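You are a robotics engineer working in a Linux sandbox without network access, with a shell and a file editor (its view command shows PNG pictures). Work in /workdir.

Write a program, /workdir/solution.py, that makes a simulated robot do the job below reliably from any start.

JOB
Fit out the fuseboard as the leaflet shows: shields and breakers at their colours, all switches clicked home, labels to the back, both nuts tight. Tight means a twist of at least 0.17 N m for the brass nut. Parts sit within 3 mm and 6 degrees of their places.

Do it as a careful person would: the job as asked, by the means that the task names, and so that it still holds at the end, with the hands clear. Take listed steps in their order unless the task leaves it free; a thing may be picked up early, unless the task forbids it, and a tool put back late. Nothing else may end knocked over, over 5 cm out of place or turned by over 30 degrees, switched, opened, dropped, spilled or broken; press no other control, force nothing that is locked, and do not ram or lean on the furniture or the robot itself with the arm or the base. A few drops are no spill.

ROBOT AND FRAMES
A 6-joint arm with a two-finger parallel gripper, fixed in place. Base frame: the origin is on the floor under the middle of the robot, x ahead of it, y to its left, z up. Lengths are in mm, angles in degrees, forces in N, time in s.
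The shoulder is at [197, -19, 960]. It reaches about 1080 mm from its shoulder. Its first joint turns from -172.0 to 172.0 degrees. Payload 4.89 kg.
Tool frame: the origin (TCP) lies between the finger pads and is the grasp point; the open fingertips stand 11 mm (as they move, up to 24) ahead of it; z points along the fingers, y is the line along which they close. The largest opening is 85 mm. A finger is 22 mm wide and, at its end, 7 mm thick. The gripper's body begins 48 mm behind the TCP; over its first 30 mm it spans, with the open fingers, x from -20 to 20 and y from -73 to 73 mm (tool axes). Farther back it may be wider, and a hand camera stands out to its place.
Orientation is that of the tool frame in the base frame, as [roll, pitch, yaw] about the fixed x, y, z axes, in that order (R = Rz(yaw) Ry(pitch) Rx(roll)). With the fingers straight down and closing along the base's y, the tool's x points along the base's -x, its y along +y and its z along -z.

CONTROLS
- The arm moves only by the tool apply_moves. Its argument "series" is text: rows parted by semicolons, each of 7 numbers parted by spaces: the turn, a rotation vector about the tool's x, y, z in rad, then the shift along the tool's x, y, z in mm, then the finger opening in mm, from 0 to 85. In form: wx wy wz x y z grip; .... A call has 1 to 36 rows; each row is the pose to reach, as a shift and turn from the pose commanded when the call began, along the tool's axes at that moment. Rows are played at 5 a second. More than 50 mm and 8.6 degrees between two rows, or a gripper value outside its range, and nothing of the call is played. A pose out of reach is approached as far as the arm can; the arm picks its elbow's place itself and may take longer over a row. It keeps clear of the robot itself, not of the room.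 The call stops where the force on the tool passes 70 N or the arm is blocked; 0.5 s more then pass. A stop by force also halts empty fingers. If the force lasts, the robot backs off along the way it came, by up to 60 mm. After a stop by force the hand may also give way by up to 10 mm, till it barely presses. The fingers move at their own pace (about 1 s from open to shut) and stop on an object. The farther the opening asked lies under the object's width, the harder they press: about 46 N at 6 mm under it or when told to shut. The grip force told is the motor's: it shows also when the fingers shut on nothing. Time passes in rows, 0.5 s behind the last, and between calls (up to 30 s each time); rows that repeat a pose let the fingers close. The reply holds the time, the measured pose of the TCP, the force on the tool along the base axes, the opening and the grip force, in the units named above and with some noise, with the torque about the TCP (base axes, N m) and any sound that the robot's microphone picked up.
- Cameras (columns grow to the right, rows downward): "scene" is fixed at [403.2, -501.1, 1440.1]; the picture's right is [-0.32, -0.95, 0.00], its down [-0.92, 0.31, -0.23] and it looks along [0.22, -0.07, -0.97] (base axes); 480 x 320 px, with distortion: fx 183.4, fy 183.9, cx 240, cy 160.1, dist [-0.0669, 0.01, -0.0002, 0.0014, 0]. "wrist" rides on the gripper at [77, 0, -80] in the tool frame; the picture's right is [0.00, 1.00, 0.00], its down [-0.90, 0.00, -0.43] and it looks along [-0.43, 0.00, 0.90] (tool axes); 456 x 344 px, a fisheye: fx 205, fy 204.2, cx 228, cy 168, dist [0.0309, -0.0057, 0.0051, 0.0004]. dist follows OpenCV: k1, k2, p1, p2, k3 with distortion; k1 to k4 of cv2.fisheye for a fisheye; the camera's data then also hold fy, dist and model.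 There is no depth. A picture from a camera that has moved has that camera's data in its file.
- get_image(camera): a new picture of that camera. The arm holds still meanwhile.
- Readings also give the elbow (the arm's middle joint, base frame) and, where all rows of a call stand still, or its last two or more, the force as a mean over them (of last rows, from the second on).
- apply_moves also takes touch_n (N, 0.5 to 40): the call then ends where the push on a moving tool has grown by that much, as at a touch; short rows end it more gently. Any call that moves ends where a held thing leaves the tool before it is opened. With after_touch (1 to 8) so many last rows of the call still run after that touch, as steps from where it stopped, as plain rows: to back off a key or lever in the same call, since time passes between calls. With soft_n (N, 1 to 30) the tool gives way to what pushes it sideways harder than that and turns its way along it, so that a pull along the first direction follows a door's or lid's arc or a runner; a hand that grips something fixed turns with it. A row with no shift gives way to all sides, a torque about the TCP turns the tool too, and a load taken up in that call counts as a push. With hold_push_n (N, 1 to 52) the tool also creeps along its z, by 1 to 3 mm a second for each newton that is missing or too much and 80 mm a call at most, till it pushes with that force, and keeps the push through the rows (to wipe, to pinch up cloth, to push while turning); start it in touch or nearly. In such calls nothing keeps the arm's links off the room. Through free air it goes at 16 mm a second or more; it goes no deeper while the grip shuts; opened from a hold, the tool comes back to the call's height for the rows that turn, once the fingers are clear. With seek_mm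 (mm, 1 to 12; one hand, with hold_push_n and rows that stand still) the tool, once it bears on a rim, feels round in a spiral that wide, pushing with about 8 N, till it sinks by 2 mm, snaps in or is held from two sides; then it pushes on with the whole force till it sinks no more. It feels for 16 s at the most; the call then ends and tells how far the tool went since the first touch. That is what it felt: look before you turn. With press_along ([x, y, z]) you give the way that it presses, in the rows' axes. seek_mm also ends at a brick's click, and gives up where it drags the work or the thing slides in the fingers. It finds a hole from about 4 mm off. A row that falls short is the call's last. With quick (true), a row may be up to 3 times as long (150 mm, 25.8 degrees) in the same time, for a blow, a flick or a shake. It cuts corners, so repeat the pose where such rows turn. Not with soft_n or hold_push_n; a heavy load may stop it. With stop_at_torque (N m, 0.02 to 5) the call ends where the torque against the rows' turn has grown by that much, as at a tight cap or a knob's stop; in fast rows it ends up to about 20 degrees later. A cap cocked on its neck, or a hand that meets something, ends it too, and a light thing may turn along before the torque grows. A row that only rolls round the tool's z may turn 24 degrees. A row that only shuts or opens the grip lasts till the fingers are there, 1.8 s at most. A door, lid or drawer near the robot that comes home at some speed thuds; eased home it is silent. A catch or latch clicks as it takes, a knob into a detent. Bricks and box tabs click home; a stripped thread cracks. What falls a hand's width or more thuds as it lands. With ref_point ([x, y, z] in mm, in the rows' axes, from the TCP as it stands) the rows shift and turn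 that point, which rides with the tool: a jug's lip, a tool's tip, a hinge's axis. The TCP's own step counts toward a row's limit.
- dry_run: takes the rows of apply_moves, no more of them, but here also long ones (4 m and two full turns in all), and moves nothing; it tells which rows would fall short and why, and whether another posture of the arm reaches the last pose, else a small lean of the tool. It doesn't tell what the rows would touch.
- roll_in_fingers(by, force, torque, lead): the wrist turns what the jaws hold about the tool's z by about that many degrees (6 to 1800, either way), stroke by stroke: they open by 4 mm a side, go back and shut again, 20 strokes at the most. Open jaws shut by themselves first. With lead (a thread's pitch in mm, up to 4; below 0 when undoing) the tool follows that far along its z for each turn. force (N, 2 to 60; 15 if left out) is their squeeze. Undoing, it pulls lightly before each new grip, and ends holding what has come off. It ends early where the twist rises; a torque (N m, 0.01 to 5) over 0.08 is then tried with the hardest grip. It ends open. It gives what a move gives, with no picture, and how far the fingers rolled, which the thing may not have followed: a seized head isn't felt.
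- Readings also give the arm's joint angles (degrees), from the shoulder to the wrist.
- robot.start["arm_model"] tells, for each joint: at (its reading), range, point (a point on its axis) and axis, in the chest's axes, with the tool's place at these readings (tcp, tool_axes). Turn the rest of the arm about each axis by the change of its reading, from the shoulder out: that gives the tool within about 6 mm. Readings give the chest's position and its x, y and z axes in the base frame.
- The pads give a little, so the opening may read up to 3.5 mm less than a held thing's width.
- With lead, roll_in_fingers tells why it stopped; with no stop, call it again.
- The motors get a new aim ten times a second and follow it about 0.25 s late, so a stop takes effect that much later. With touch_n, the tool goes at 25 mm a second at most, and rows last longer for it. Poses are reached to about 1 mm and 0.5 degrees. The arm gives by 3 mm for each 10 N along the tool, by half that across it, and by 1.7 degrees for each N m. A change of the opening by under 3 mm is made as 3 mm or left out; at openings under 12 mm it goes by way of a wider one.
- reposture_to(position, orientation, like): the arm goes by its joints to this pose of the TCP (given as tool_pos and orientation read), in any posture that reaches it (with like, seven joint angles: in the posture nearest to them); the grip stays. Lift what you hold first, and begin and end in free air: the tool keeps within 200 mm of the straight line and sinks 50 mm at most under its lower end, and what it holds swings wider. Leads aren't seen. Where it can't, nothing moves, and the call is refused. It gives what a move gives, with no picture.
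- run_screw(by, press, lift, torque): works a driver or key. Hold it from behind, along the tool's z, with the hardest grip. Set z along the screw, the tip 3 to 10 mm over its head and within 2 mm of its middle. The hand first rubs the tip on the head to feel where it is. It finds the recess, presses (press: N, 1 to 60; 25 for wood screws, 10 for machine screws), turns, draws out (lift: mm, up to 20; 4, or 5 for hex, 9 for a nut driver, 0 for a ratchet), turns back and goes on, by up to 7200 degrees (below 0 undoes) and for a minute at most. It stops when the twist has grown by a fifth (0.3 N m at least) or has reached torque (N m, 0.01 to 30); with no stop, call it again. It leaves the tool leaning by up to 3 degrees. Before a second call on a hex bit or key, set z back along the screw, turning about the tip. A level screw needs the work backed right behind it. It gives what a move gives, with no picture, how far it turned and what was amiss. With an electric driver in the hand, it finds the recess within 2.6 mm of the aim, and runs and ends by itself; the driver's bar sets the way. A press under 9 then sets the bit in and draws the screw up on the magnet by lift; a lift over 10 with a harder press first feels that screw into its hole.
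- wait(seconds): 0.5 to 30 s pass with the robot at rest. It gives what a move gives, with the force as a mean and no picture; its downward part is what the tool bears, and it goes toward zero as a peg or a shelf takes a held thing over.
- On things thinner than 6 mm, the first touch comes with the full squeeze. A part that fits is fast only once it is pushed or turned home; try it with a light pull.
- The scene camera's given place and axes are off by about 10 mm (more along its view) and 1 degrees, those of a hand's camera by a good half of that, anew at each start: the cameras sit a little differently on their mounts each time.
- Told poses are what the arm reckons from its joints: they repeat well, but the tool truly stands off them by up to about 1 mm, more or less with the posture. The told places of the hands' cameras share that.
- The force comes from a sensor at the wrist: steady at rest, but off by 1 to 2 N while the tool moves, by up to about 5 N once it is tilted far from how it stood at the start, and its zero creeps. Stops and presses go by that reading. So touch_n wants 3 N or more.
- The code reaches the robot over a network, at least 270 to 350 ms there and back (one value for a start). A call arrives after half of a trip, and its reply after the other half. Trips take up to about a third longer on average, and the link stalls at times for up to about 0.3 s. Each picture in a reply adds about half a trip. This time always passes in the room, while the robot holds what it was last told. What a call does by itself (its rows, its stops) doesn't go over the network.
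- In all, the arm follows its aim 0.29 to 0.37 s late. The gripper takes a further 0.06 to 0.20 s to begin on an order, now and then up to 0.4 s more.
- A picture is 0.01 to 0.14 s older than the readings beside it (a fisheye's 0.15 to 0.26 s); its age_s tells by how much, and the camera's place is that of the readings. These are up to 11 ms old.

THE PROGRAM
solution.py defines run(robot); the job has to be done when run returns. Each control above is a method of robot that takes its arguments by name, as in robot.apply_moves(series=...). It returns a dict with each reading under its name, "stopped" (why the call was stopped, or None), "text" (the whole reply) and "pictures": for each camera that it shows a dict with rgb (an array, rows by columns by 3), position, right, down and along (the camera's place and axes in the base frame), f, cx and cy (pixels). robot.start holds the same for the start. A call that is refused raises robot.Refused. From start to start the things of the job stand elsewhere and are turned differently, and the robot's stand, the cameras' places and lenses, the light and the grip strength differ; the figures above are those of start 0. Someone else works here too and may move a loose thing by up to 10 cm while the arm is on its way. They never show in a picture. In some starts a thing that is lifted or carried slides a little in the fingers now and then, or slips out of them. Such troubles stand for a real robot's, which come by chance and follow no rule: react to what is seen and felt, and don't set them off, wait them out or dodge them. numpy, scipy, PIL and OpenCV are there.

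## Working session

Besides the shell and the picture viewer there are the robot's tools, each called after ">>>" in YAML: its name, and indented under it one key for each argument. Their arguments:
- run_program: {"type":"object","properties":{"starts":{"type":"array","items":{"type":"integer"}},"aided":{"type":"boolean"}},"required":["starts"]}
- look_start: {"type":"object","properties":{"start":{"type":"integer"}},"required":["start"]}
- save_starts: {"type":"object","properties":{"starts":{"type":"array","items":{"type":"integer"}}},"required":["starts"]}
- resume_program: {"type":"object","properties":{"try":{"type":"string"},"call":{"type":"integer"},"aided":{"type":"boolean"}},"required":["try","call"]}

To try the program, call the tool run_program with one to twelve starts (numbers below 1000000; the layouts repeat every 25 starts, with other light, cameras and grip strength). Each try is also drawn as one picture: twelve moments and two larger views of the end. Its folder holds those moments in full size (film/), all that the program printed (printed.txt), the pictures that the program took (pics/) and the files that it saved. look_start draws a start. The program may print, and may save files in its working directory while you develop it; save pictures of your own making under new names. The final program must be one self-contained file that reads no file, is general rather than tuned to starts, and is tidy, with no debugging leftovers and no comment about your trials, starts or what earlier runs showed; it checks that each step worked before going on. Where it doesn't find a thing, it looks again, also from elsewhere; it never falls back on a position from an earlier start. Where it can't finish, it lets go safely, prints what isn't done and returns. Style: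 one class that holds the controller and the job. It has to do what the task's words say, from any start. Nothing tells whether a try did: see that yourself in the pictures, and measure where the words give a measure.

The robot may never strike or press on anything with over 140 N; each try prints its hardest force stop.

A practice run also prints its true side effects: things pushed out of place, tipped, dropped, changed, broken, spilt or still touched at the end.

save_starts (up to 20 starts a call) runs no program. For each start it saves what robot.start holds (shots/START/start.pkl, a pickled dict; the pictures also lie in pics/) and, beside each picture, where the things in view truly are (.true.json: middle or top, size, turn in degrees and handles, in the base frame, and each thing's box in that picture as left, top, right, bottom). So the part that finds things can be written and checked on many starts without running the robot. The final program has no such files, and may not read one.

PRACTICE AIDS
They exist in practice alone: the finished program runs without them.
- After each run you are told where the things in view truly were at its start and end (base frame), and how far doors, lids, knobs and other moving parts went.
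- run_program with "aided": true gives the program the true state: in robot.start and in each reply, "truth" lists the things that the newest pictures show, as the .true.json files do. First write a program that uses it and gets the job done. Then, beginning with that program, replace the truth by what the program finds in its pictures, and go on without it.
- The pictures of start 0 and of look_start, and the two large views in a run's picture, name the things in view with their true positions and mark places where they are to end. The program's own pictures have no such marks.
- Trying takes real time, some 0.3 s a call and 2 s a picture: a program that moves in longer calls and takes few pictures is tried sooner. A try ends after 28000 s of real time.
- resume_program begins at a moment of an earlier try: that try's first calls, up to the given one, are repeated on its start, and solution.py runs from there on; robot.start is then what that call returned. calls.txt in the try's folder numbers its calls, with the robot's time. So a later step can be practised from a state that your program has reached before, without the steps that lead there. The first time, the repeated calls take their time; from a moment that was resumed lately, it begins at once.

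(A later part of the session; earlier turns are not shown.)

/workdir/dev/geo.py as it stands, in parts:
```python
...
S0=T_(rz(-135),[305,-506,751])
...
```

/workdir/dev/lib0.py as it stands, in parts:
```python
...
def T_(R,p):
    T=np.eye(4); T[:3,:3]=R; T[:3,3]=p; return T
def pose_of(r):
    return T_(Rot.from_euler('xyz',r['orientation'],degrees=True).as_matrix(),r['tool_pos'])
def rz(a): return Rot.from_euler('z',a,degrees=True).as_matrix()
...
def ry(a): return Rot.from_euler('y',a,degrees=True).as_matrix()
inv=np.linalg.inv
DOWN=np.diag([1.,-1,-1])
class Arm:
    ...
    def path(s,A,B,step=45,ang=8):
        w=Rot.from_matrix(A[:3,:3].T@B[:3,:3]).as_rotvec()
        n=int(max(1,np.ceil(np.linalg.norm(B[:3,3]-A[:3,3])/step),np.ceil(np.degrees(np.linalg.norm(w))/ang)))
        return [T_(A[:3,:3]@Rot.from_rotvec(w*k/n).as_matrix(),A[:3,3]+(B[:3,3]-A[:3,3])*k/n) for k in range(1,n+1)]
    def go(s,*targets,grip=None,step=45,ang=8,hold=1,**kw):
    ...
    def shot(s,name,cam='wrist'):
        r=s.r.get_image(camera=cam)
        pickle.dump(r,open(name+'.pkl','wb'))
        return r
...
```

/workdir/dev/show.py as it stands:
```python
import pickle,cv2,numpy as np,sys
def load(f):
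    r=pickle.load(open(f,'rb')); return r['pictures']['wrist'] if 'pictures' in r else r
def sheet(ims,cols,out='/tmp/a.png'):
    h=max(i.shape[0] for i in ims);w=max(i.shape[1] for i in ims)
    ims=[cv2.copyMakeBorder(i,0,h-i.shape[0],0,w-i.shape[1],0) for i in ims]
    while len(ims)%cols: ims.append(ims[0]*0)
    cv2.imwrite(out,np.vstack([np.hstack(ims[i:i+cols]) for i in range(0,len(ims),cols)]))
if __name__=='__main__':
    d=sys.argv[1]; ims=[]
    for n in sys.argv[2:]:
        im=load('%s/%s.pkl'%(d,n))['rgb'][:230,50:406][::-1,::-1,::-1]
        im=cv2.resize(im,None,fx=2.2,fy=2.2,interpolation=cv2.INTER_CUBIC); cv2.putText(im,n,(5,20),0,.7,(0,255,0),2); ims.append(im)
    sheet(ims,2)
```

View /tmp/a.png

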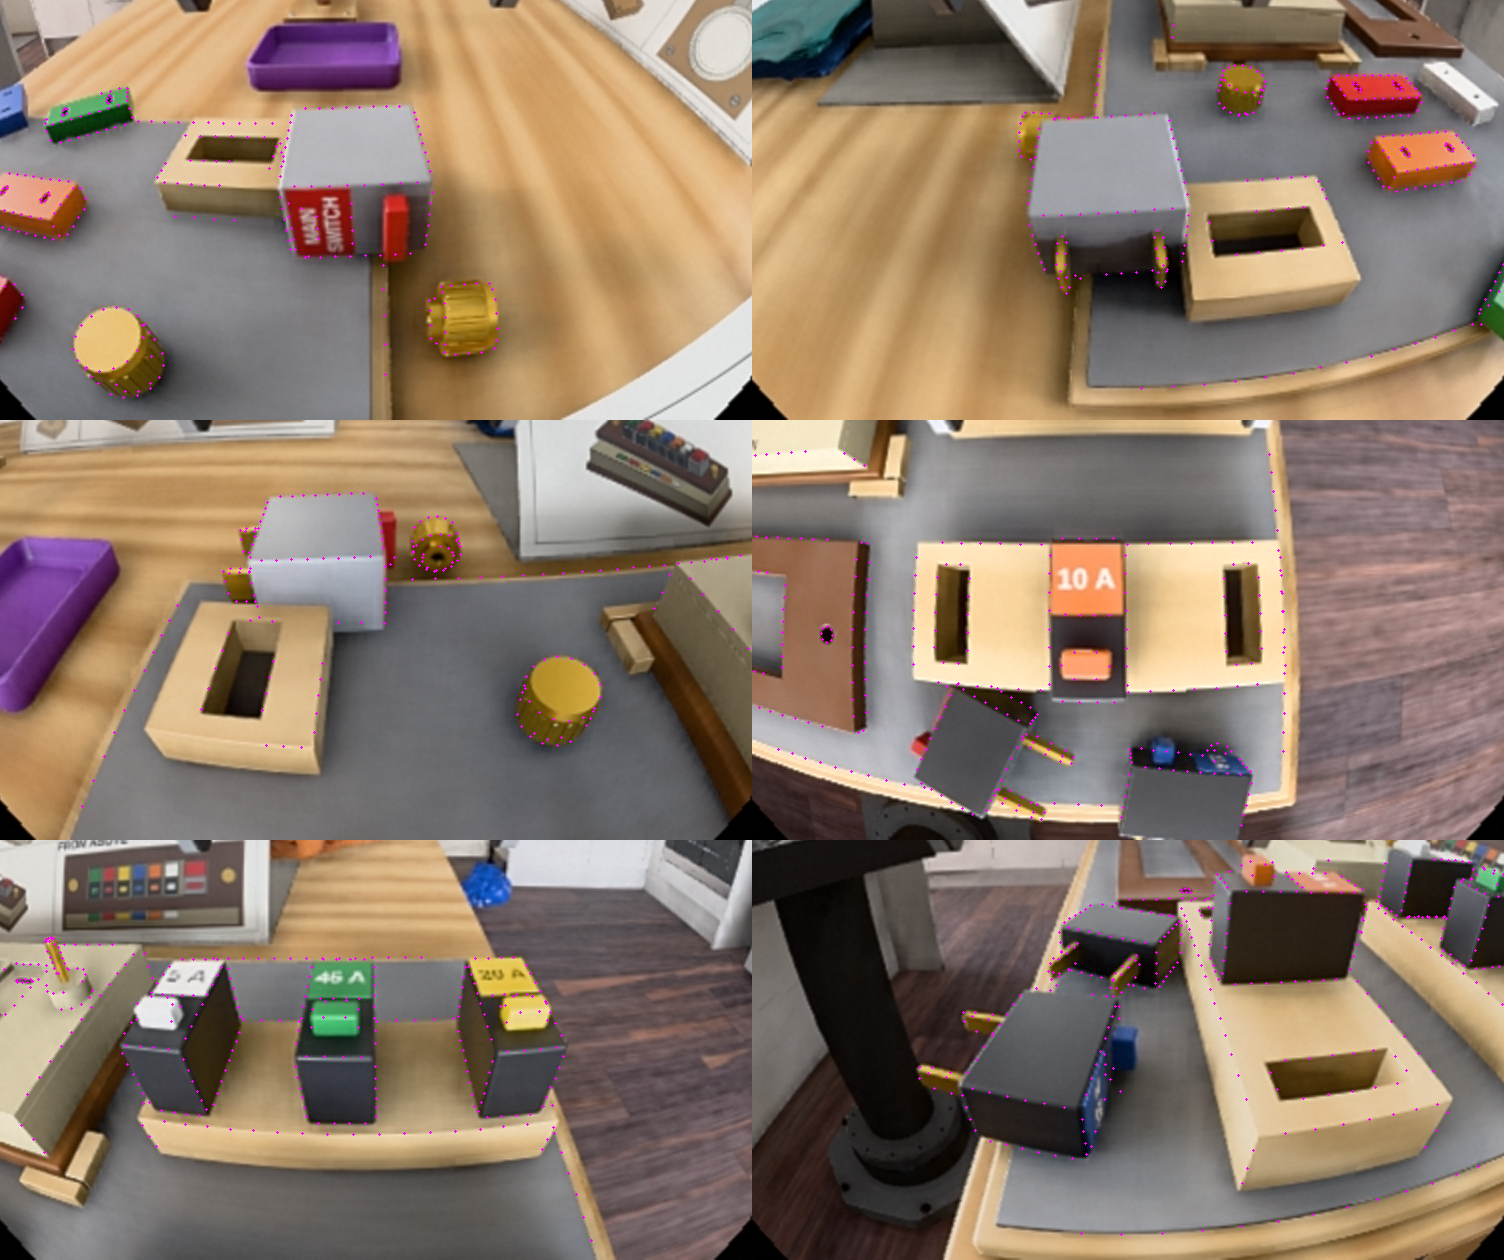

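```bash
cd /workdir
cat > solution.py <<'EOF'
import sys, os
sys.path.insert(0,'/workdir/dev')
from lib0 import *
B=T_(rz(-135),[305,-506,751.3])@T_(np.eye(3),[0,161,0])
def tip(g): return 11+np.sqrt(57.5**2-(g/2-5.5)**2)-44
def P(x,y,z,yaw=0): return B@T_(rz(yaw)@DOWN,[x,y,z])
def run(robot):
    a=Arm(robot)
    def say(tag):
        r=a.last; M=inv(B)@pose_of(r); e=Rot.from_matrix(M[:3,:3]@DOWN).as_rotvec(degrees=True)
        extra=[l for l in r['text'].split('\n') if l.split(':')[0] not in ('time','tool_pos','orientation','contact_force','mean force','wrist_torque','finger_gap','gripper_force','joint angles','elbow','chest position','chest axes',"joints allow a turn about the tool's z of")]
        print(tag,M[:3,3].round(1),e.round(1),'F',(B[:3,:3].T@r.get('mean force',r['contact_force'])).round(1),'g',r['finger_gap'],r['gripper_force'],*extra)
    def settle(T,n=1):
        for k in range(n):
            a.cmd=pose_of(a.last); a.go(T,hold=1)
    for i,(g,R) in enumerate(((85,rz(0)@ry(90)),(52,rz(0)@ry(90)),(52,ry(90)@rz(90)))):
        a.go(T_(rz(-45)@R@rz(180),[440,-510,1270]),grip=g,hold=5); say('view'); a.shot('grip%d'%i,'scene')
    a.go(T_(rz(135)@DOWN,[440,-510,1100]))
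    s=(inv(B)@[526.4,-408.1,758.3,1])[:3]
    a.go(P(s[0],s[1],100,-45),P(s[0],s[1],100),grip=72); say('hover')
    a.go(P(s[0],s[1],7+tip(58))); say('down')
    a.go(a.cmd,grip=0,hold=0); say('shut')
    a.go(P(s[0],s[1],120),P(-68,0,120),P(-68,0,75)); say('over'); a.shot('h_shield')
    for k in range(3): settle(P(-68,0,75)); say('settle')
    for d in (.3,.6,.9,.6,.3,0): a.go(P(-68+d,d,75)); say('step %.1f'%d)
    z=35.5+7+tip(58)
    for dx,dy in ((0,0),(.7,0),(1.4,0),(2.2,0),(0,1.4)):
        settle(P(-68+dx,dy,z+8)); a.go(P(-68+dx,dy,z-1.5),step=2,hold=3); say('in %.1f %.1f (%.1f)'%(dx,dy,z)); a.go(P(-68+dx,dy,z+8))
    a.go(P(-68+2,1.5,z+5.5)); a.go(a.cmd,hold=2,hold_push_n=10,seek_mm=4); say('seek')
    a.cmd=pose_of(a.last); a.go(a.cmd,grip=70,hold=0); say('open')
    a.go(P(-68,0,130)); a.shot('p_shield')
    # breaker orange (wrong colour is avoided: put the orange shield in first)
    s=(inv(B)@[567.8,-365.9,758.3,1])[:3]
    a.go(P(s[0],s[1],130),P(s[0],s[1],7+tip(58))); a.go(a.cmd,grip=0,hold=0); say('shut')
    a.go(P(s[0],s[1],120),P(22,0,120),P(22,0,z+8)); settle(a.cmd); a.go(P(22,0,z-1.5),step=2,hold=3); say('in')
    a.go(a.cmd,grip=70,hold=0); a.go(P(22,0,150),P(286,-144,150),P(286,-144,62-18+tip(52))); a.go(a.cmd,grip=0,hold=0); say('shut')
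    z=85-18+tip(52)
    a.go(P(286,-144,150),P(22,0,150),P(22,0,z+27)); settle(a.cmd); a.shot('h_breaker')
    for dx,dy in ((2.5,0),(0,2),(1.3,0),(0,1),(0,0)):
        settle(P(22+dx,dy,z+27)); a.go(P(22+dx,dy,z+18),step=2,hold=3); say('in %.1f %.1f (%.1f)'%(dx,dy,z+18))
        if dx or dy: a.go(P(22+dx,dy,z+27))
    for d in (12,9,6,3,0,-3,-6,-9,-12):
        a.go(P(22,0,z+d),step=1,hold=3); say('push %.1f'%(z+d))
    a.go(P(22,0,z),hold=3); say('back'); a.go(P(22,0,z+2),hold=3); say('pull')
    a.go(P(22,0,z),hold=1); a.go(a.cmd,grip=70,hold=0); a.go(P(22,0,150)); a.shot('p_breaker')
EOF
```

```text
(no output)
```

>>> run_program:
  starts: [0]

```text
start 0: the program ran to its end; ended at 175 s after 81 calls; force stops 0; side effects: none; picture: runs/008_start0/film.png
truly, at the start (base frame, mm): green shield middle [618.0, -297.0, 758.0], turned -105.0 degrees; red shield middle [526.0, -408.0, 758.0], turned -135.0 degrees; yellow shield middle [451.0, -281.0, 758.0], turned 111.0 degrees; blue shield middle [559.0, -233.0, 758.0], turned -1.0 degrees; orange shield middle [568.0, -366.0, 758.0], turned -135.0 degrees; white shield middle [471.0, -355.0, 758.0], turned 146.0 degrees; cover frame middle [305.0, -506.0, 757.0], turned -135.0 degrees; green-labelled breaker middle [200.0, -805.0, 787.0], turned -135.0 degrees; red-labelled breaker middle [103.0, -640.0, 763.0], turned -99.0 degrees; yellow-labelled breaker middle [157.0, -847.0, 787.0], turned -135.0 degrees; blue-labelled breaker middle [25.0, -681.0, 763.0], turned 126.0 degrees; orange-labelled breaker middle [115.0, -720.0, 787.0], turned -135.0 degrees; white-labelled breaker middle [242.0, -763.0, 787.0], turned -135.0 degrees; main switch block middle [699.0, -465.0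, 770.0], turned -45.0 degrees; brass nut middle [588.0, -474.0, 761.0], turned -33.0 degrees; brass nut middle [684.0, -532.0, 752.0], turned -137.0 degrees
truly, at the end (base frame, mm): green shield middle [618.0, -297.0, 758.0], turned -105.0 degrees; red shield middle [526.0, -408.0, 758.0], turned -135.0 degrees; yellow shield middle [451.0, -281.0, 758.0], turned 111.0 degrees; blue shield middle [559.0, -232.0, 758.0], turned -1.0 degrees; orange shield middle [404.0, -635.0, 793.0], turned -135.0 degrees; white shield middle [471.0, -355.0, 758.0], turned 146.0 degrees; cover frame middle [305.0, -506.0, 757.0], turned -135.0 degrees; green-labelled breaker middle [200.0, -805.0, 787.0], turned -135.0 degrees; red-labelled breaker middle [103.0, -640.0, 763.0], turned -88.0 degrees; yellow-labelled breaker middle [158.0, -847.0, 787.0], turned -135.0 degrees; blue-labelled breaker middle [25.0, -680.0, 763.0], turned 125.0 degrees; orange-labelled breaker middle [404.0, -635.0, 812.0], turned -135.0 degrees; white-labelled breaker middle [242.0, -763.0, 787.0], turned -135.0 degrees; main switch block middle [699.0, -465.0, 770.0], turned -45.0 degrees; brass nut middle [588.0, -474.0, 761.0], turned -33.0 degrees; brass nut middle [684.0, -532.0, 752.0], turned -137.0 degrees
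   0.4  75.9] [ 0.1  0.2 -0.4] F [-0.4  0.1  0. ] g 0.0 36.9
step 0.6 [-67.2   1.   75.8] [ 0.   0.2 -0.4] F [-0.7  0.3 -0.2] g 0.0 37.6
step 0.9 [-67.3   0.9  75.8] [ 0.1  0.2 -0.4] F [-0.6  0.1 -0.2] g 0.0 36.7
step 0.6 [-67.2   1.   75.8] [ 0.1  0.2 -0.4] F [-0.4  0.4 -0.2] g 0.0 37.0
step 0.3 [-68.2   0.6  75.7] [ 0.1  0.2 -0.4] F [0. 0. 0.] g 0.0 37.3
step 0.0 [-68.1   0.6  75.7] [ 0.1  0.2 -0.4] F [-0.1  0.1  0. ] g 0.0 37.3
in 0.0 0.0 (62.0) [-67.7  -0.8  60.1] [-0.2 -0.4  0.1] F [0.  0.4 0.6] g 0.0 37.4
in 0.7 0.0 (62.0) [-67.2   0.4  60.5] [0.1 0.2 0.1] F [-0.3  0.4  0.5] g 0.0 37.0
in 1.4 0.0 (62.0) [-66.   -0.3  61.1] [0.1 0.2 0.1] F [-0.1 -0.1  0.6] g 0.0 37.3
in 2.2 0.0 (62.0) [-65.9  -0.2  60.4] [-0.2 -0.4  0.1] F [0.2 0.2 0.8] g 0.0 36.5
in 0.0 1.4 (62.0) [-67.7   1.8  60.3] [ 0.1  0.2 -0.4] F [-0.1  0.2  0.3] g 0.0 36.7
seek [-66.1   1.8  58.7] [ 0.3 -0.  -0.4] F [2.1 0.  8.2] g 0.0 37.6 the tool went since the first touch: [0.2, 0.2, 0.0]
open [-66.1   2.   58.5] [ 0.3 -0.  -0.4] F [-0.2  0.  -0.2] g 70.0 0.0
shut [-286.2  -76.4   23.4] [-0.2  0.  -0.1] F [-0.2  0.7  0.7] g 58.0 44.9
in [21.8 -0.1 60.8] [-0.2  0.1  0. ] F [-2.4  0.5  1.2] g 58.0 45.2
shut [ 286.9 -142.9   64.3] [-0.2  0.1  0.3] F [-0.4  0.2  0. ] g 52.0 44.1
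in 2.5 0.0 (105.7) [ 23.9  -0.5 110. ] [ 0.3 -0.  -0.1] F [-1.2 -2.   9.8] g 52.0 44.0
in 0.0 2.0 (105.7) [ 22.1   2.2 110.2] [-0.2 -0.2 -0.1] F [-0.8 -1.7  8.2] g 52.0 44.7
in 1.3 0.0 (105.7) [ 23.1  -0.3 105.2] [0.2 0.  0.4] F [-0.2  0.2 -0.5] g 52.0 44.0
in 0.0 1.0 (105.7) [ 22.4   1.8 110.2] [-0.2  0.5 -0.1] F [-1.3 -1.2  8.4] g 52.0 44.4
in 0.0 0.0 (105.7) [ 21.8  -0.3 105.8] [-0.3 -0.2 -0.1] F [-0.   0.2 -0.4] g 52.0 43.9
push 99.7 [21.8 -0.3 99.8] [-0.3 -0.2 -0.1] F [-0.1  0.2 -0.4] g 52.0 44.0
push 96.7 [21.7 -0.4 97.4] [-0.3 -0.2 -0.1] F [-0.3  0.  -0.1] g 52.0 43.8
push 93.7 [21.9 -0.3 94.2] [-0.2 -0.3 -0.1] F [0.2 0.6 0. ] g 52.0 43.7
push 90.7 [22.2 -0.5 91.1] [-0.  -0.2 -0.1] F [-1.1  2.3  0.3] g 52.0 43.9
push 87.7 [22.3 -0.1 88.8] [-0.1 -0.3 -0.1] F [1.3 1.8 0.4] g 52.0 44.5
push 84.7 [22.4  0.  88.7] [-0.2 -0.2 -0.1] F [-0.2 -0.3  6.6] g 52.0 44.0
push 81.7 [22.5  0.2 88.6] [-0.1 -0.2 -0.1] F [-0.6 -1.1 12.5] g 52.0 44.1
push 78.7 [22.6  0.1 88.5] [ 0.1 -0.3 -0.1] F [-0.5 -0.1 17.9] g 52.0 44.2
push 75.7 [23.   0.3 88.6] [ 0.2 -0.3 -0.1] F [-1.1 -0.9 23.7] g 52.0 44.2
back [22.6 -0.4 88.8] [-0.1 -0.2 -0.1] F [0.4 2.4 1.9] g 52.0 44.1
pull [22.3 -0.4 89.2] [-0.1 -0.3 -0.1] F [ 1.7  2.7 -0.8] g 52.0 44.2
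```

```bash
cd /workdir; head -11 runs/008_start0/printed.txt; cd dev; python3 -c "
from show import *
d='../runs/008_start0/'
ims=[]
for i in range(3):
    p=pickle.load(open(d+'grip%d.pkl'%i,'rb'))['pictures']['scene']; ims.append(cv2.resize(p['rgb'][...,::-1],None,fx=1.5,fy=1.5,interpolation=cv2.INTER_CUBIC))
for n in ('h_shield','h_breaker','p_breaker'): ims.append(cv2.resize(load(d+n+'.pkl')['rgb'][20:340,:,::-1],None,fx=1.5,fy=1.5,interpolation=cv2.INTER_CUBIC))
sheet(ims,2)"
```

```text
view [-85.9 -68.6 513.7] [ 69.6 -67.3  63.6] F [ 0.8 -1.3  2.4] g 85.2 0.1 out of reach, approached as far as the arm can: row 19 (row 19: joint 6 at its end (1 is at the shoulder); short by 10.0 mm and 5.0 degrees)
view [-86.  -68.5 513.4] [ 69.8 -67.3  63.8] F [ 0.8 -1.2  2.4] g 52.4 0.0
view [-86.1 -67.9 513.2] [90.   1.5 -5.7] F [ 0.1 -1.3  2.8] g 52.4 0.1
hover [-252.7  -70.6  106.8] [ 0.1  4.7 -2.6] F [0.  0.1 0.3] g 72.4 0.1
down [-258.7  -70.7   33.9] [ 0.1  4.7 -2.6] F [-0.1  0.   0.4] g 72.4 0.0
shut [-259.2  -70.4   33.4] [ 0.   4.7 -2.5] F [ 0.3 -1.3  3. ] g 0.0 36.9
over [-94.7  -4.4  69.6] [-0.1  4.7 -2.6] F [-0.1 -0.1  0.8] g 0.0 36.4
settle [-67.6  -0.5  74.7] [ 0.3 -0.2  0.1] F [-0.5  0.2 -0.4] g 0.0 37.2
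settle [-68.1   0.4  74.7] [-0.   0.2  0.1] F [-0.4  0.2 -0.1] g 0.0 37.0
settle [-68.2   0.4  75.9] [ 0.1  0.2 -0.4] F [-0.5  0.5  0. ] g 0.0 37.2
step 0.3 [-68.2   0.4  75.9] [ 0.1  0.2 -0.4] F [-0.4  0.1  0. ] g 0.0 36.9
```

View /tmp/a.png

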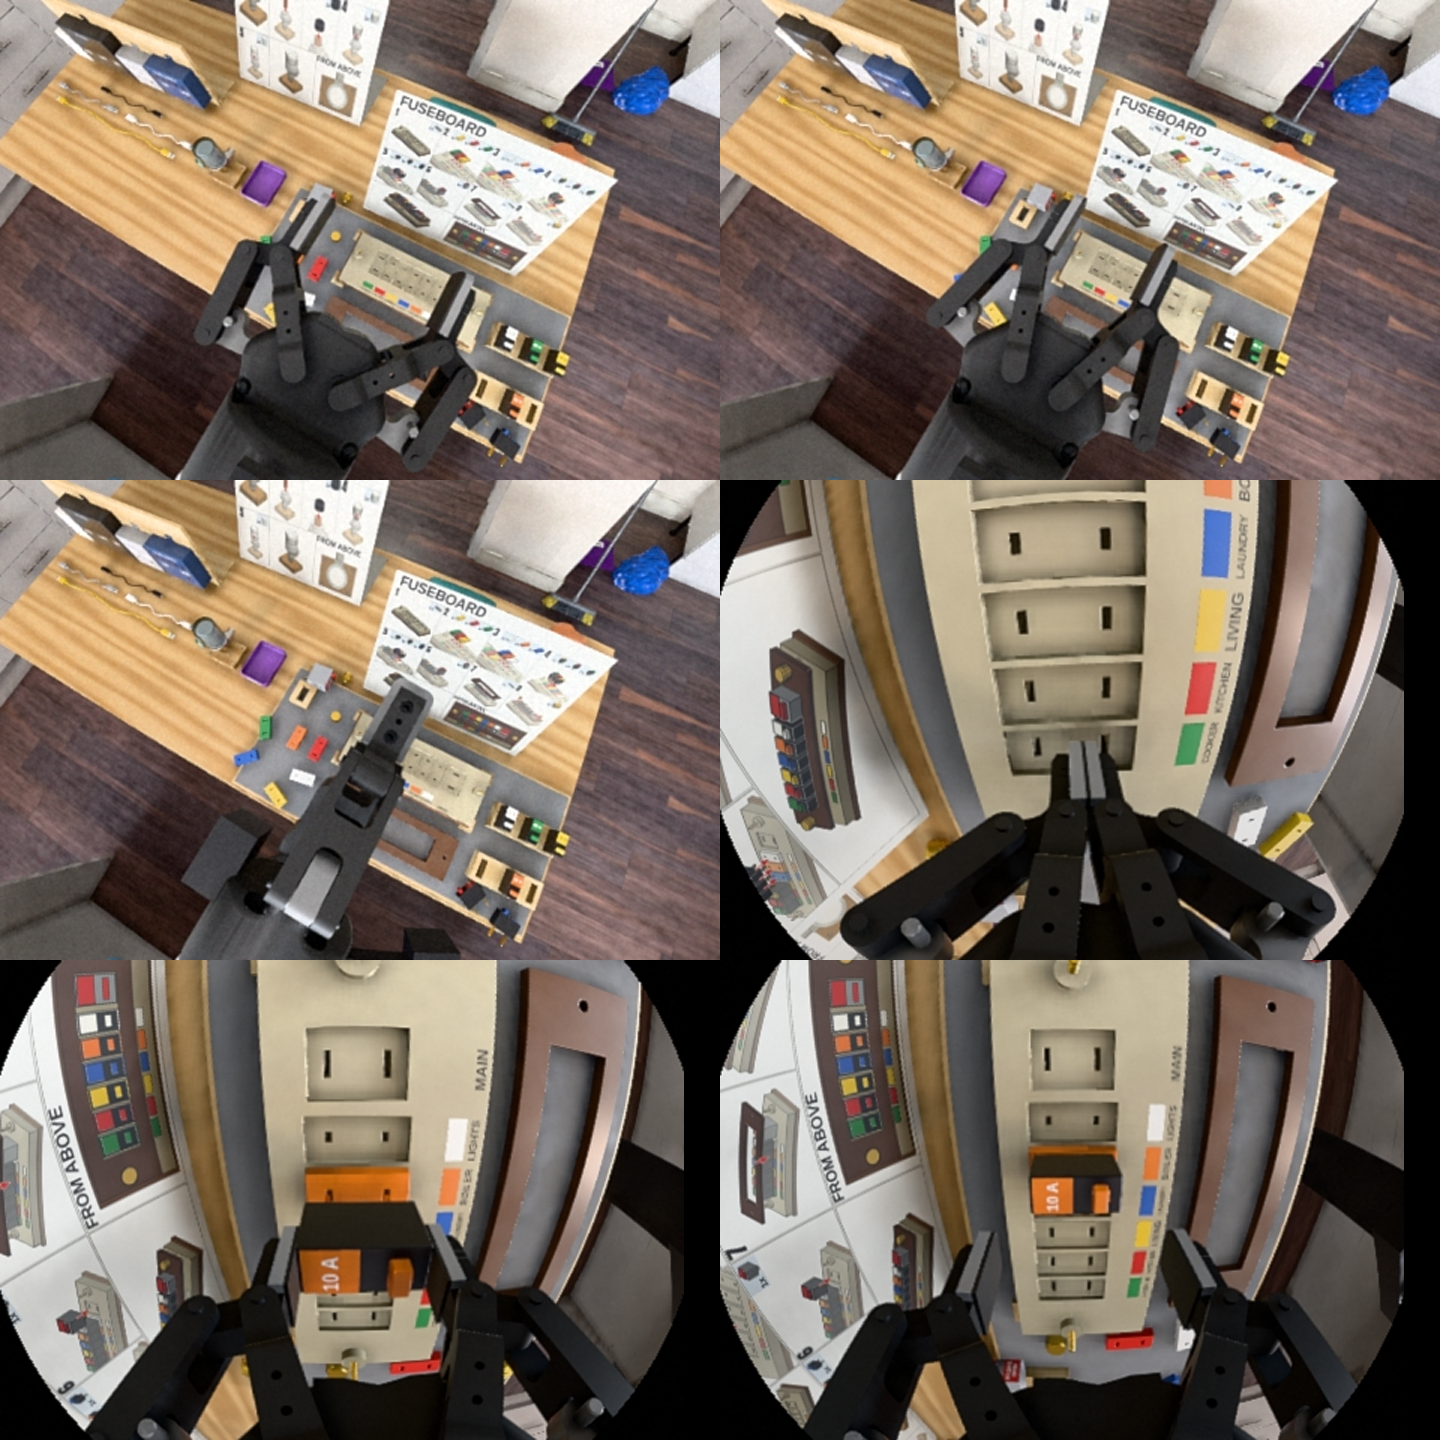

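```bash
cd /workdir
cat > dev/ex.py <<'EOF'
from lib0 import *
B=T_(rz(-135),[305,-506,751.3])@T_(np.eye(3),[0,161,0])
def tip(g): return 11+np.sqrt(57.5**2-(g/2-5.5)**2)-44
def P(x,y,z,yaw=0): return B@T_(rz(yaw)@DOWN,[x,y,z])
class Ex(Arm):
    def say(a,tag):
        r=a.last; M=inv(B)@pose_of(r); e=Rot.from_matrix(M[:3,:3]@DOWN).as_rotvec(degrees=True)
        extra=[l for l in r['text'].split('\n') if l.split(':')[0] not in ('time','tool_pos','orientation','contact_force','mean force','wrist_torque','finger_gap','gripper_force','joint angles','elbow','chest position','chest axes',"joints allow a turn about the tool's z of")]
        print(tag,'t%.0f'%r['time'],M[:3,3].round(1),e.round(1),'F',(B[:3,:3].T@r.get('mean force',r['contact_force'])).round(1),'M',(B[:3,:3].T@r['wrist_torque']).round(2),'g',r['finger_gap'],r['gripper_force'],*extra,file=a.log,flush=True)
    def sync(a): a.cmd=pose_of(a.last)
EOF
cat > solution.py <<'EOF'
import sys, os
sys.path.insert(0,'/workdir/dev')
from ex import *
def run(robot):
    a=Ex(robot); a.log=open('log.txt','w'); say=a.say
    a.go(P(0,0,250,60),P(0,0,200))
    o=[]
    for k in range(24):
        r=a.go(P(k*.15,0,200),hold=0); o.append(((inv(B)@pose_of(r))[:3,3].round(1).tolist(),r['joint angles']))
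    print(*o,sep='\n',file=open('steps.txt','w'))
    SH=[([618,-297],30),([526.4,-408.1],0),([451,-281],66),([559.5,-232.2],-46),([567.8,-365.9],0),([471,-355],101)]
    OFF=[(0,0),(1.5,0),(0,1.5),(-2,-1.5),(2.5,2),(-1,0)]
    z=35+7+tip(58)
    for i,((p,yaw),(dx,dy)) in enumerate(zip(SH,OFF)):
        s=(inv(B)@[*p,758.3,1])[:3]; x=-98+30*i
        if yaw<-40: yaw+=180
        a.go(P(s[0],s[1],110,yaw/2),P(s[0],s[1],100,yaw),P(s[0],s[1],7+tip(58),yaw),grip=72); a.go(a.cmd,grip=0,hold=0); say('shut')
        a.go(P(s[0],s[1],110,yaw),P(x,0,110),P(x+dx,dy,z+8)); say('over'); a.shot('hs%d'%i)
        a.go(P(x+dx,dy,z-1.5),step=2,hold=3); say('in %.1f %.1f (%.1f)'%(dx,dy,z))
        if (inv(B)@pose_of(a.last))[2,3]>z+1.5: a.go(a.cmd,hold=2,hold_push_n=10,seek_mm=4); say('seek'); a.sync()
        a.go(a.cmd,grip=72,hold=0); a.go(P(x,0,120))
    a.shot('shields')
    z=84.5-18+tip(52)
    for i,p,(dx,dy) in ((0,(286.5,-24),(0,0)),(2,(346.5,-24),(0,1.8)),(4,(286.5,-144),(2.5,-1.5)),(5,(226.5,-24),(-2,1))):
        x=-98+30*i
        a.go(P(*p,150),P(*p,61.5-18+tip(52)),grip=68); a.go(a.cmd,grip=0,hold=0); say('shut')
        a.go(P(*p,160),P(x,0,160),P(x+dx,dy,z+27)); say('over'); a.shot('hb%d'%i)
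        a.go(P(x+dx,dy,z+18),step=2,hold=3); say('in %.1f %.1f (%.1f)'%(dx,dy,z+18))
        if (inv(B)@pose_of(a.last))[2,3]>z+20.5: a.go(a.cmd,hold=2,hold_push_n=10,seek_mm=4); say('seek'); a.sync()
        M=inv(B)@pose_of(a.last); x,y=M[:2,3]
        a.go(P(x,y,z),step=3,hold=3); say('down')
        if i<3:
            for d in (-6,-12,-16,-20,-24):
                a.go(P(x,y,z+d),step=2,hold=3); say('push %.1f'%(z+d))
                if 'click' in a.last['text']: break
        else:
            a.go(a.cmd,hold=10,hold_push_n=50); say('hold'); a.sync()
        a.go(P(x,y,z),hold=3); say('back'); a.go(P(x,y,z+2),hold=3); say('pull'); a.go(P(x,y,z))
        a.go(a.cmd,grip=68,hold=0); a.go(P(x,0,160))
    a.shot('breakers')
EOF
```

```text
(no output)
```

>>> run_program:
  starts: [0]

```text
start 0: the program ran to its end; ended at 318 s after 132 calls; force stops 0; side effects: none; picture: runs/009_start0/film.png
truly, at the start (base frame, mm): green shield middle [618.0, -297.0, 758.0], turned -105.0 degrees; red shield middle [526.0, -408.0, 758.0], turned -135.0 degrees; yellow shield middle [451.0, -281.0, 758.0], turned 111.0 degrees; blue shield middle [559.0, -233.0, 758.0], turned -1.0 degrees; orange shield middle [568.0, -366.0, 758.0], turned -135.0 degrees; white shield middle [471.0, -355.0, 758.0], turned 146.0 degrees; cover frame middle [305.0, -506.0, 757.0], turned -135.0 degrees; green-labelled breaker middle [200.0, -805.0, 787.0], turned -135.0 degrees; red-labelled breaker middle [103.0, -640.0, 763.0], turned -99.0 degrees; yellow-labelled breaker middle [157.0, -847.0, 787.0], turned -135.0 degrees; blue-labelled breaker middle [25.0, -681.0, 763.0], turned 126.0 degrees; orange-labelled breaker middle [115.0, -720.0, 787.0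], turned -135.0 degrees; white-labelled breaker middle [242.0, -763.0, 787.0], turned -135.0 degrees; main switch block middle [699.0, -465.0, 770.0], turned -45.0 degrees; brass nut middle [588.0, -474.0, 761.0], turned -33.0 degrees; brass nut middle [684.0, -532.0, 752.0], turned -137.0 degrees
truly, at the end (base frame, mm): green shield middle [541.0, -504.0, 793.0], turned -134.0 degrees; red shield middle [520.0, -525.0, 793.0], turned -134.0 degrees; blue shield middle [615.0, -174.0, 756.0], turned 2.0 degrees; orange shield middle [458.0, -590.0, 793.0], turned -134.0 degrees; white shield middle [522.0, -306.0, 758.0], turned 147.0 degrees; cover frame middle [360.0, -459.0, 757.0], turned -134.0 degrees; green-labelled breaker middle [541.0, -504.0, 811.0], turned -134.0 degrees; red-labelled breaker middle [165.0, -588.0, 763.0], turned -71.0 degrees; yellow-labelled breaker middle [499.0, -547.0, 811.0], turned -134.0 degrees; blue-labelled breaker middle [89.0, -636.0, 763.0], turned 101.0 degrees; orange-labelled breaker middle [457.0, -590.0, 811.0], turned -134.0 degrees; white-labelled breaker middle [380.0, -659.0, 803.0], turned -42.0 degrees; main switch block middle [754.0, -410.0, 770.0], turned -43.0 degrees; brass nut middle [642.0, -423.0, 761.0], turned -31.0 degrees; brass nut middle [684.0, -532.0, 752.0], turned -137.0 degrees; spare fuseboard middle [464.0, -566.0, 787.0], turned -134.0 degrees
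STOPPED stopped in row 3: it sank and bears again, or is held from two sides; the commanded pose is now the measured one
STOPPED stopped in row 3: it sank and bears again, or is held from two sides; the commanded pose is now the measured one
STOPPED stopped in row 3: it sank and bears again, or is held from two sides; the commanded pose is now the measured one
STOPPED stopped in row 3: it sank and bears again, or is held from two sides; the commanded pose is now the measured one
STOPPED stopped in row 3: it sank and bears again, or is held from two sides; the commanded pose is now the measured one
```

```bash
cd /workdir; cut -c1-200 runs/009_start0/log.txt | sed 's/  */ /g' | head -64; head -24 runs/009_start0/steps.txt | cut -c1-90 | awk 'NR%2'
```

```text
shut t41 [-370.1 -86.9 26.4] [ 0.1 -0.2 30. ] F [ 0. -0. 0.7] M [-0.04 0.02 0. ] g 58.0 44.4
over t44 [-98.9 0.1 69.6] [0. 0. 0.1] F [-0.8 0.3 0.1] M [-0.04 -0.14 0.01] g 58.0 44.3
in 0.0 0.0 (61.5) t47 [-99.1 -0.2 61.5] [0. 0. 0.1] F [-0.4 0. 2.6] M [-0.08 -0.03 0.02] g 58.0 44.4
shut t56 [-226.8 -73.5 26.2] [0. 0. 0.1] F [-0.3 0.3 1. ] M [-0.04 -0.09 0.04] g 58.0 45.3
over t59 [-67.1 0.1 69.1] [-0. 0. -0.] F [-0.4 0.1 -0.4] M [-0.04 -0.04 0.02] g 58.0 44.9
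in 1.5 0.0 (61.5) t62 [-67. 1.1 66.1] [ 0. -0.3 0.1] F [-1.1 -0.4 12.6] M [ 0.08 -0.11 -0.01] g 58.0 45.0
seek t70 [-69.8 0.1 61.1] [0.3 0.6 0.6] F [-1. -0.8 8.3] M [-0.03 -0.03 0. ] g 58.0 45.4 the tool went since the first touch: [1.0, 2.8, -4.9] stopped in row 3: it sank and bears again, or is h
shut t80 [-262.2 -217. 26.9] [-0.1 0. 66. ] F [-0.4 0.3 0.6] M [-0.03 -0.06 0.01] g 58.0 44.5
over t84 [-37.8 1.8 69.3] [-0.3 0. -0.1] F [0.1 0.2 0.5] M [-0.05 0.01 0.01] g 58.0 44.2
in 0.0 1.5 (61.5) t87 [-37.7 2.1 66.8] [ 0.5 0.1 -0. ] F [-2.2 -2.3 14. ] M [ 0.28 -0.02 0.1 ] g 58.0 44.9
seek t97 [-38.7 1. 63. ] [-2. -0.4 -0.4] F [-1.5 0.9 8.2] M [-0.04 -0.08 0.01] g 58.0 45.2 the tool went since the first touch: [0.0, 1.4, -3.8] stopped in row 3: it sank and bears again, or i
shut t106 [-375.1 -174.2 106. ] [ 0. 0. 91.5] F [0.2 0.4 0.1] M [-0.06 0.02 -0.01] g 0.0 33.0
over t111 [ 9.4 -291.6 150.2] [ 0.1 -0. -42.4] F [ 0.1 -0.1 0.1] M [0. 0. 0.01] g 0.0 32.7
in -2.0 -1.5 (61.5) t114 [ 9.6 -291.4 141.1] [ 0.1 -0. -42.4] F [0.1 0.2 0.2] M [-0.06 -0.03 0.02] g 0.0 32.9
seek t127 [ 9.6 -291.1 60.5] [ 0.1 -0. -42.4] F [-0. 0.2 0.2] M [-0.03 -0.04 0.01] g 0.0 33.4
shut t138 [-284. -74.7 25.8] [ 0.1 -0. -0.2] F [-0.4 0. 0.1] M [-0.02 -0.05 0.02] g 58.0 44.7
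over t141 [25.4 2. 69.4] [ 0.1 -0.1 -0.2] F [-0.4 -0.2 0.4] M [ 0.04 -0.06 0.01] g 58.0 44.7
in 2.5 2.0 (61.5) t144 [25.2 3.1 66.1] [ 0.2 -0.2 -0.2] F [-1.2 -0.8 12.2] M [0.25 0.21 0.05] g 58.0 45.1
seek t150 [23.5 0.3 60.9] [0.1 0.1 0.2] F [-0.2 -1.5 8.3] M [-0.06 -0.07 0.02] g 58.0 45.0 the tool went since the first touch: [-0.5, 3.2, -5.0] stopped in row 3: it sank and bears again, or is he
shut t158 [-224.9 -149.5 104.7] [-0.2 0.1 75.5] F [ 0. 0.2 -0.1] M [-0.04 -0.01 0.01] g 0.0 37.0
over t162 [ 87.5 -132.9 148.7] [ 0. -0.3 -25.5] F [-0.4 -0.1 0.5] M [ 0.02 -0.02 0. ] g 0.0 36.6
in -1.0 0.0 (61.5) t166 [ 87.8 -133.1 139.8] [ 0. -0.3 -25.5] F [-0.4 0. 0. ] M [-0.01 -0.06 0.02] g 0.0 36.8
seek t178 [ 88. -132.9 59. ] [ 0. -0.3 -25.5] F [-0.3 -0. 0.4] M [ 0.02 -0.04 0.02] g 0.0 37.1
shut t188 [286.6 -24.5 64. ] [-0.2 0. -0.1] F [0.3 0.3 0.3] M [-0.05 0.04 0.01] g 52.0 44.1
over t192 [-9.760e+01 1.000e-01 1.142e+02] [-0.1 0. -0.2] F [-0.3 -0.1 -0.6] M [ 0.01 -0.06 0. ] g 52.0 44.4
in 0.0 0.0 (105.2) t196 [-9.760e+01 1.000e-01 1.058e+02] [-0.1 0. -0.1] F [-0.2 -0.1 -0.8] M [-0. -0.07 0. ] g 52.0 44.1
down t199 [-97.6 -0.1 88.5] [-0.1 0. -0.2] F [ 0. -0.1 1.4] M [0.04 0.02 0.02] g 52.0 44.3
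push 81.2 t201 [-97.4 0.4 88.4] [ 0. -0. -0.1] F [-0.5 -1.4 12.9] M [-0.08 0.01 0.02] g 52.0 44.4
push 75.2 t203 [-97.2 0.4 87.5] [-0.1 0. -0.1] F [-1.9 -4.6 23.8] M [-0.23 0.08 0.04] g 52.0 44.1 heard: snap
push 71.2 t205 [-97.2 0.6 87.5] [-0.1 0. -0.1] F [-2.2 -6.9 32.2] M [-0.35 0.07 0.04] g 52.0 44.8
push 67.2 t207 [-97.3 0.6 87.4] [-0. -0.1 -0.1] F [-2.9 -9.1 40.4] M [-0.34 0.07 0.04] g 52.0 44.7
push 63.2 t209 [-96.9 0.5 84. ] [-0. -0.1 -0.1] F [-2.9 -9.4 42.1] M [-0.32 0.01 0.03] g 52.0 44.7
back t211 [-96.9 0.4 84. ] [-0. -0.2 -0.1] F [ 2.7 3.4 -5.3] M [ 0.16 -0.15 0.04] g 52.0 43.8
pull t213 [-96.9 0. 85.7] [ 0.1 0.2 -0. ] F [ 1.9 0.1 -12.1] M [ 0.04 -0.01 0.06] g 52.0 44.3
shut t225 [346.8 -24.7 63.4] [-0. 0.3 -0. ] F [-0.1 -0.2 0.5] M [ 0.01 -0.01 0.03] g 52.0 43.9
over t229 [-37.8 1.7 114.9] [-0. 0.3 -0. ] F [-0.1 0.6 -0.4] M [-0.07 -0.03 0.02] g 52.0 44.1
in 0.0 1.8 (105.2) t232 [-37.8 1.8 109.4] [-0. 0.3 -0. ] F [-0.9 -2.1 8.4] M [-0.05 0.04 0.01] g 52.0 44.6
seek t236 [-37.3 0.4 88.1] [ 0.3 -0.1 -0.1] F [-0.7 -1. 5.6] M [-0.06 0.07 0.02] g 52.0 44.8 the tool went since the first touch: [-1.4, 1.0, -21.4] stopped in row 3: it sank and bears again, o
down t238 [-37.5 0.4 88.1] [ 0.3 -0.1 -0.1] F [ 0.3 -0.1 2.5] M [-0.04 0.06 0.02] g 52.0 44.4
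push 81.2 t240 [-37.3 0.5 87.9] [ 0.3 -0.1 -0.1] F [-0.7 -2.6 14.7] M [-0.14 0.1 0.02] g 52.0 44.1
push 75.2 t243 [-37.3 0. 86.8] [ 0.1 -0. -0.1] F [-2. -5.3 26.4] M [-0.3 0.15 0.01] g 52.0 44.2 heard: snap
push 71.2 t245 [-37.3 0.1 86.8] [ 0.1 -0.1 -0.1] F [-2.9 -6.6 33.5] M [-0.41 0.14 -0.01] g 52.0 44.7
push 67.2 t247 [-37.3 0.1 86.6] [ 0.3 -0.2 -0.1] F [-3.9 -9.2 41.4] M [-0.39 0.13 -0.01] g 52.0 44.9
push 63.2 t249 [-37.1 0.5 82.9] [ 0.3 -0.3 -0.1] F [-3.7 -9.4 42.4] M [-0.38 0. -0.03] g 52.0 44.9
back t250 [-37.1 0.5 83. ] [ 0.3 -0.2 -0.1] F [ 0.1 0.5 -6.3] M [ 0.06 -0.16 0.01] g 52.0 43.6
pull t252 [-36.8 0.4 83.8] [ 0.3 -0. -0.1] F [ 0.9 -0.4 -15. ] M [ 0.07 -0.04 0.01] g 52.0 44.1
shut t264 [ 286. -144.2 64.1] [ 0.2 -0. -0. ] F [ 0. -0.5 0.5] M [0.02 0.01 0.01] g 52.0 44.8
over t267 [ 24.7 -1.5 113.9] [ 0.2 -0. -0. ] F [-0.4 0.3 -0.5] M [-0.03 -0.07 0.02] g 52.0 44.3
in 2.5 -1.5 (105.2) t270 [ 24.5 -1.8 110.3] [ 0.2 0.1 -0. ] F [-1.2 -2. 10. ] M [-0.11 0.03 0.02] g 52.0 45.0
seek t278 [21.6 -0.2 88.7] [ 1.4 -0.6 0. ] F [-0.3 -0.7 6.5] M [ 0.02 -0.09 0.02] g 52.0 44.2 the tool went since the first touch: [2.9, 1.0, -21.3] stopped in row 3: it sank and bears again, or is
down t279 [22.2 0.4 88.8] [ 0.2 -0.1 0. ] F [-0.3 0. 3.2] M [-0. -0.04 0. ] g 52.0 44.9
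hold t283 [22.6 0.6 77.3] [ 0.2 -0.5 0. ] F [-3.1 -6.9 35.6] M [-0.38 0.04 0.02] g 52.0 45.0 heard: snap
back t284 [22.7 0.6 77.2] [ 0.2 -0.4 0. ] F [ 1.9 1.2 21.7] M [-0.11 -0.33 0.04] g 52.0 44.8
pull t286 [22.7 0.6 77.2] [ 0.2 -0.3 0. ] F [ 0.6 1.2 17.4] M [-0.06 -0.42 0.06] g 52.0 44.9
shut t297 [225.4 -24. 41. ] [ 0.2 0.6 -0. ] F [-0.8 2.8 0.5] M [-1.23 -0.01 -0.22] g 60.0 45.8
over t300 [49.7 0.6 93.6] [0.1 0.5 0.1] F [-0.4 -0.1 2.3] M [ 0.09 -0.06 0.02] g 52.0 42.3 heard: thud
in -2.0 1.0 (105.2) t303 [48.6 0.9 91.5] [ 0.4 -0.1 0. ] F [-4.7 -4.2 17.1] M [ 0.18 -0.33 -0.03] g 52.0 42.6
down t306 [47.1 0.8 72.8] [ 0.5 -0.4 0.1] F [-4.5 -2.2 16.1] M [ 0.18 -0.45 0.03] g 52.0 41.8
hold t309 [47.6 0.9 60.4] [-0. -0. 0.2] F [-6.3 -7.9 39. ] M [-0.6 0.04 0.1 ] g 52.0 42.2
back t311 [49.4 0.5 63.3] [-0.2 0.5 -0.3] F [-0.8 -0.3 1. ] M [ 0.01 -0.12 -0.03] g 52.0 41.2
pull t313 [49.3 0.4 65.1] [-0.2 0.5 -0.3] F [-0.2 -0.1 -0.9] M [ 0.03 -0.04 0.01] g 52.0 41.6
([0.6, 0.2, 200.3], [-70.8, 33.0, 0.0, 75.2, 108.2, 89.9, -115.9])
([0.6, 0.2, 200.3], [-70.8, 33.0, 0.0, 75.2, 108.2, 89.9, -115.9])
([0.6, 0.2, 200.3], [-70.8, 33.0, 0.0, 75.2, 108.2, 89.9, -115.9])
([0.6, 0.2, 200.3], [-70.8, 33.0, 0.0, 75.2, 108.2, 89.9, -115.9])
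([0.6, 0.2, 200.3], [-70.8, 33.0, 0.0, 75.2, 108.2, 89.9, -115.9])
([1.5, 0.7, 200.4], [-70.8, 33.1, 0.0, 75.0, 108.1, 89.9, -116.0])
([1.5, 0.7, 200.4], [-70.8, 33.1, 0.0, 75.0, 108.1, 89.9, -116.0])
([1.6, 0.0, 200.1], [-70.9, 33.1, 0.0, 75.2, 108.2, 89.9, -116.0])
([1.6, 0.0, 200.2], [-70.9, 33.1, 0.0, 75.2, 108.2, 89.9, -116.0])
([1.6, 0.0, 200.2], [-70.9, 33.1, 0.0, 75.2, 108.2, 89.9, -116.0])
([2.8, 0.4, 200.2], [-70.9, 33.1, 0.0, 75.0, 108.1, 89.9, -116.1])
([2.8, 0.4, 200.2], [-70.9, 33.1, 0.0, 75.0, 108.1, 89.9, -116.1])
```

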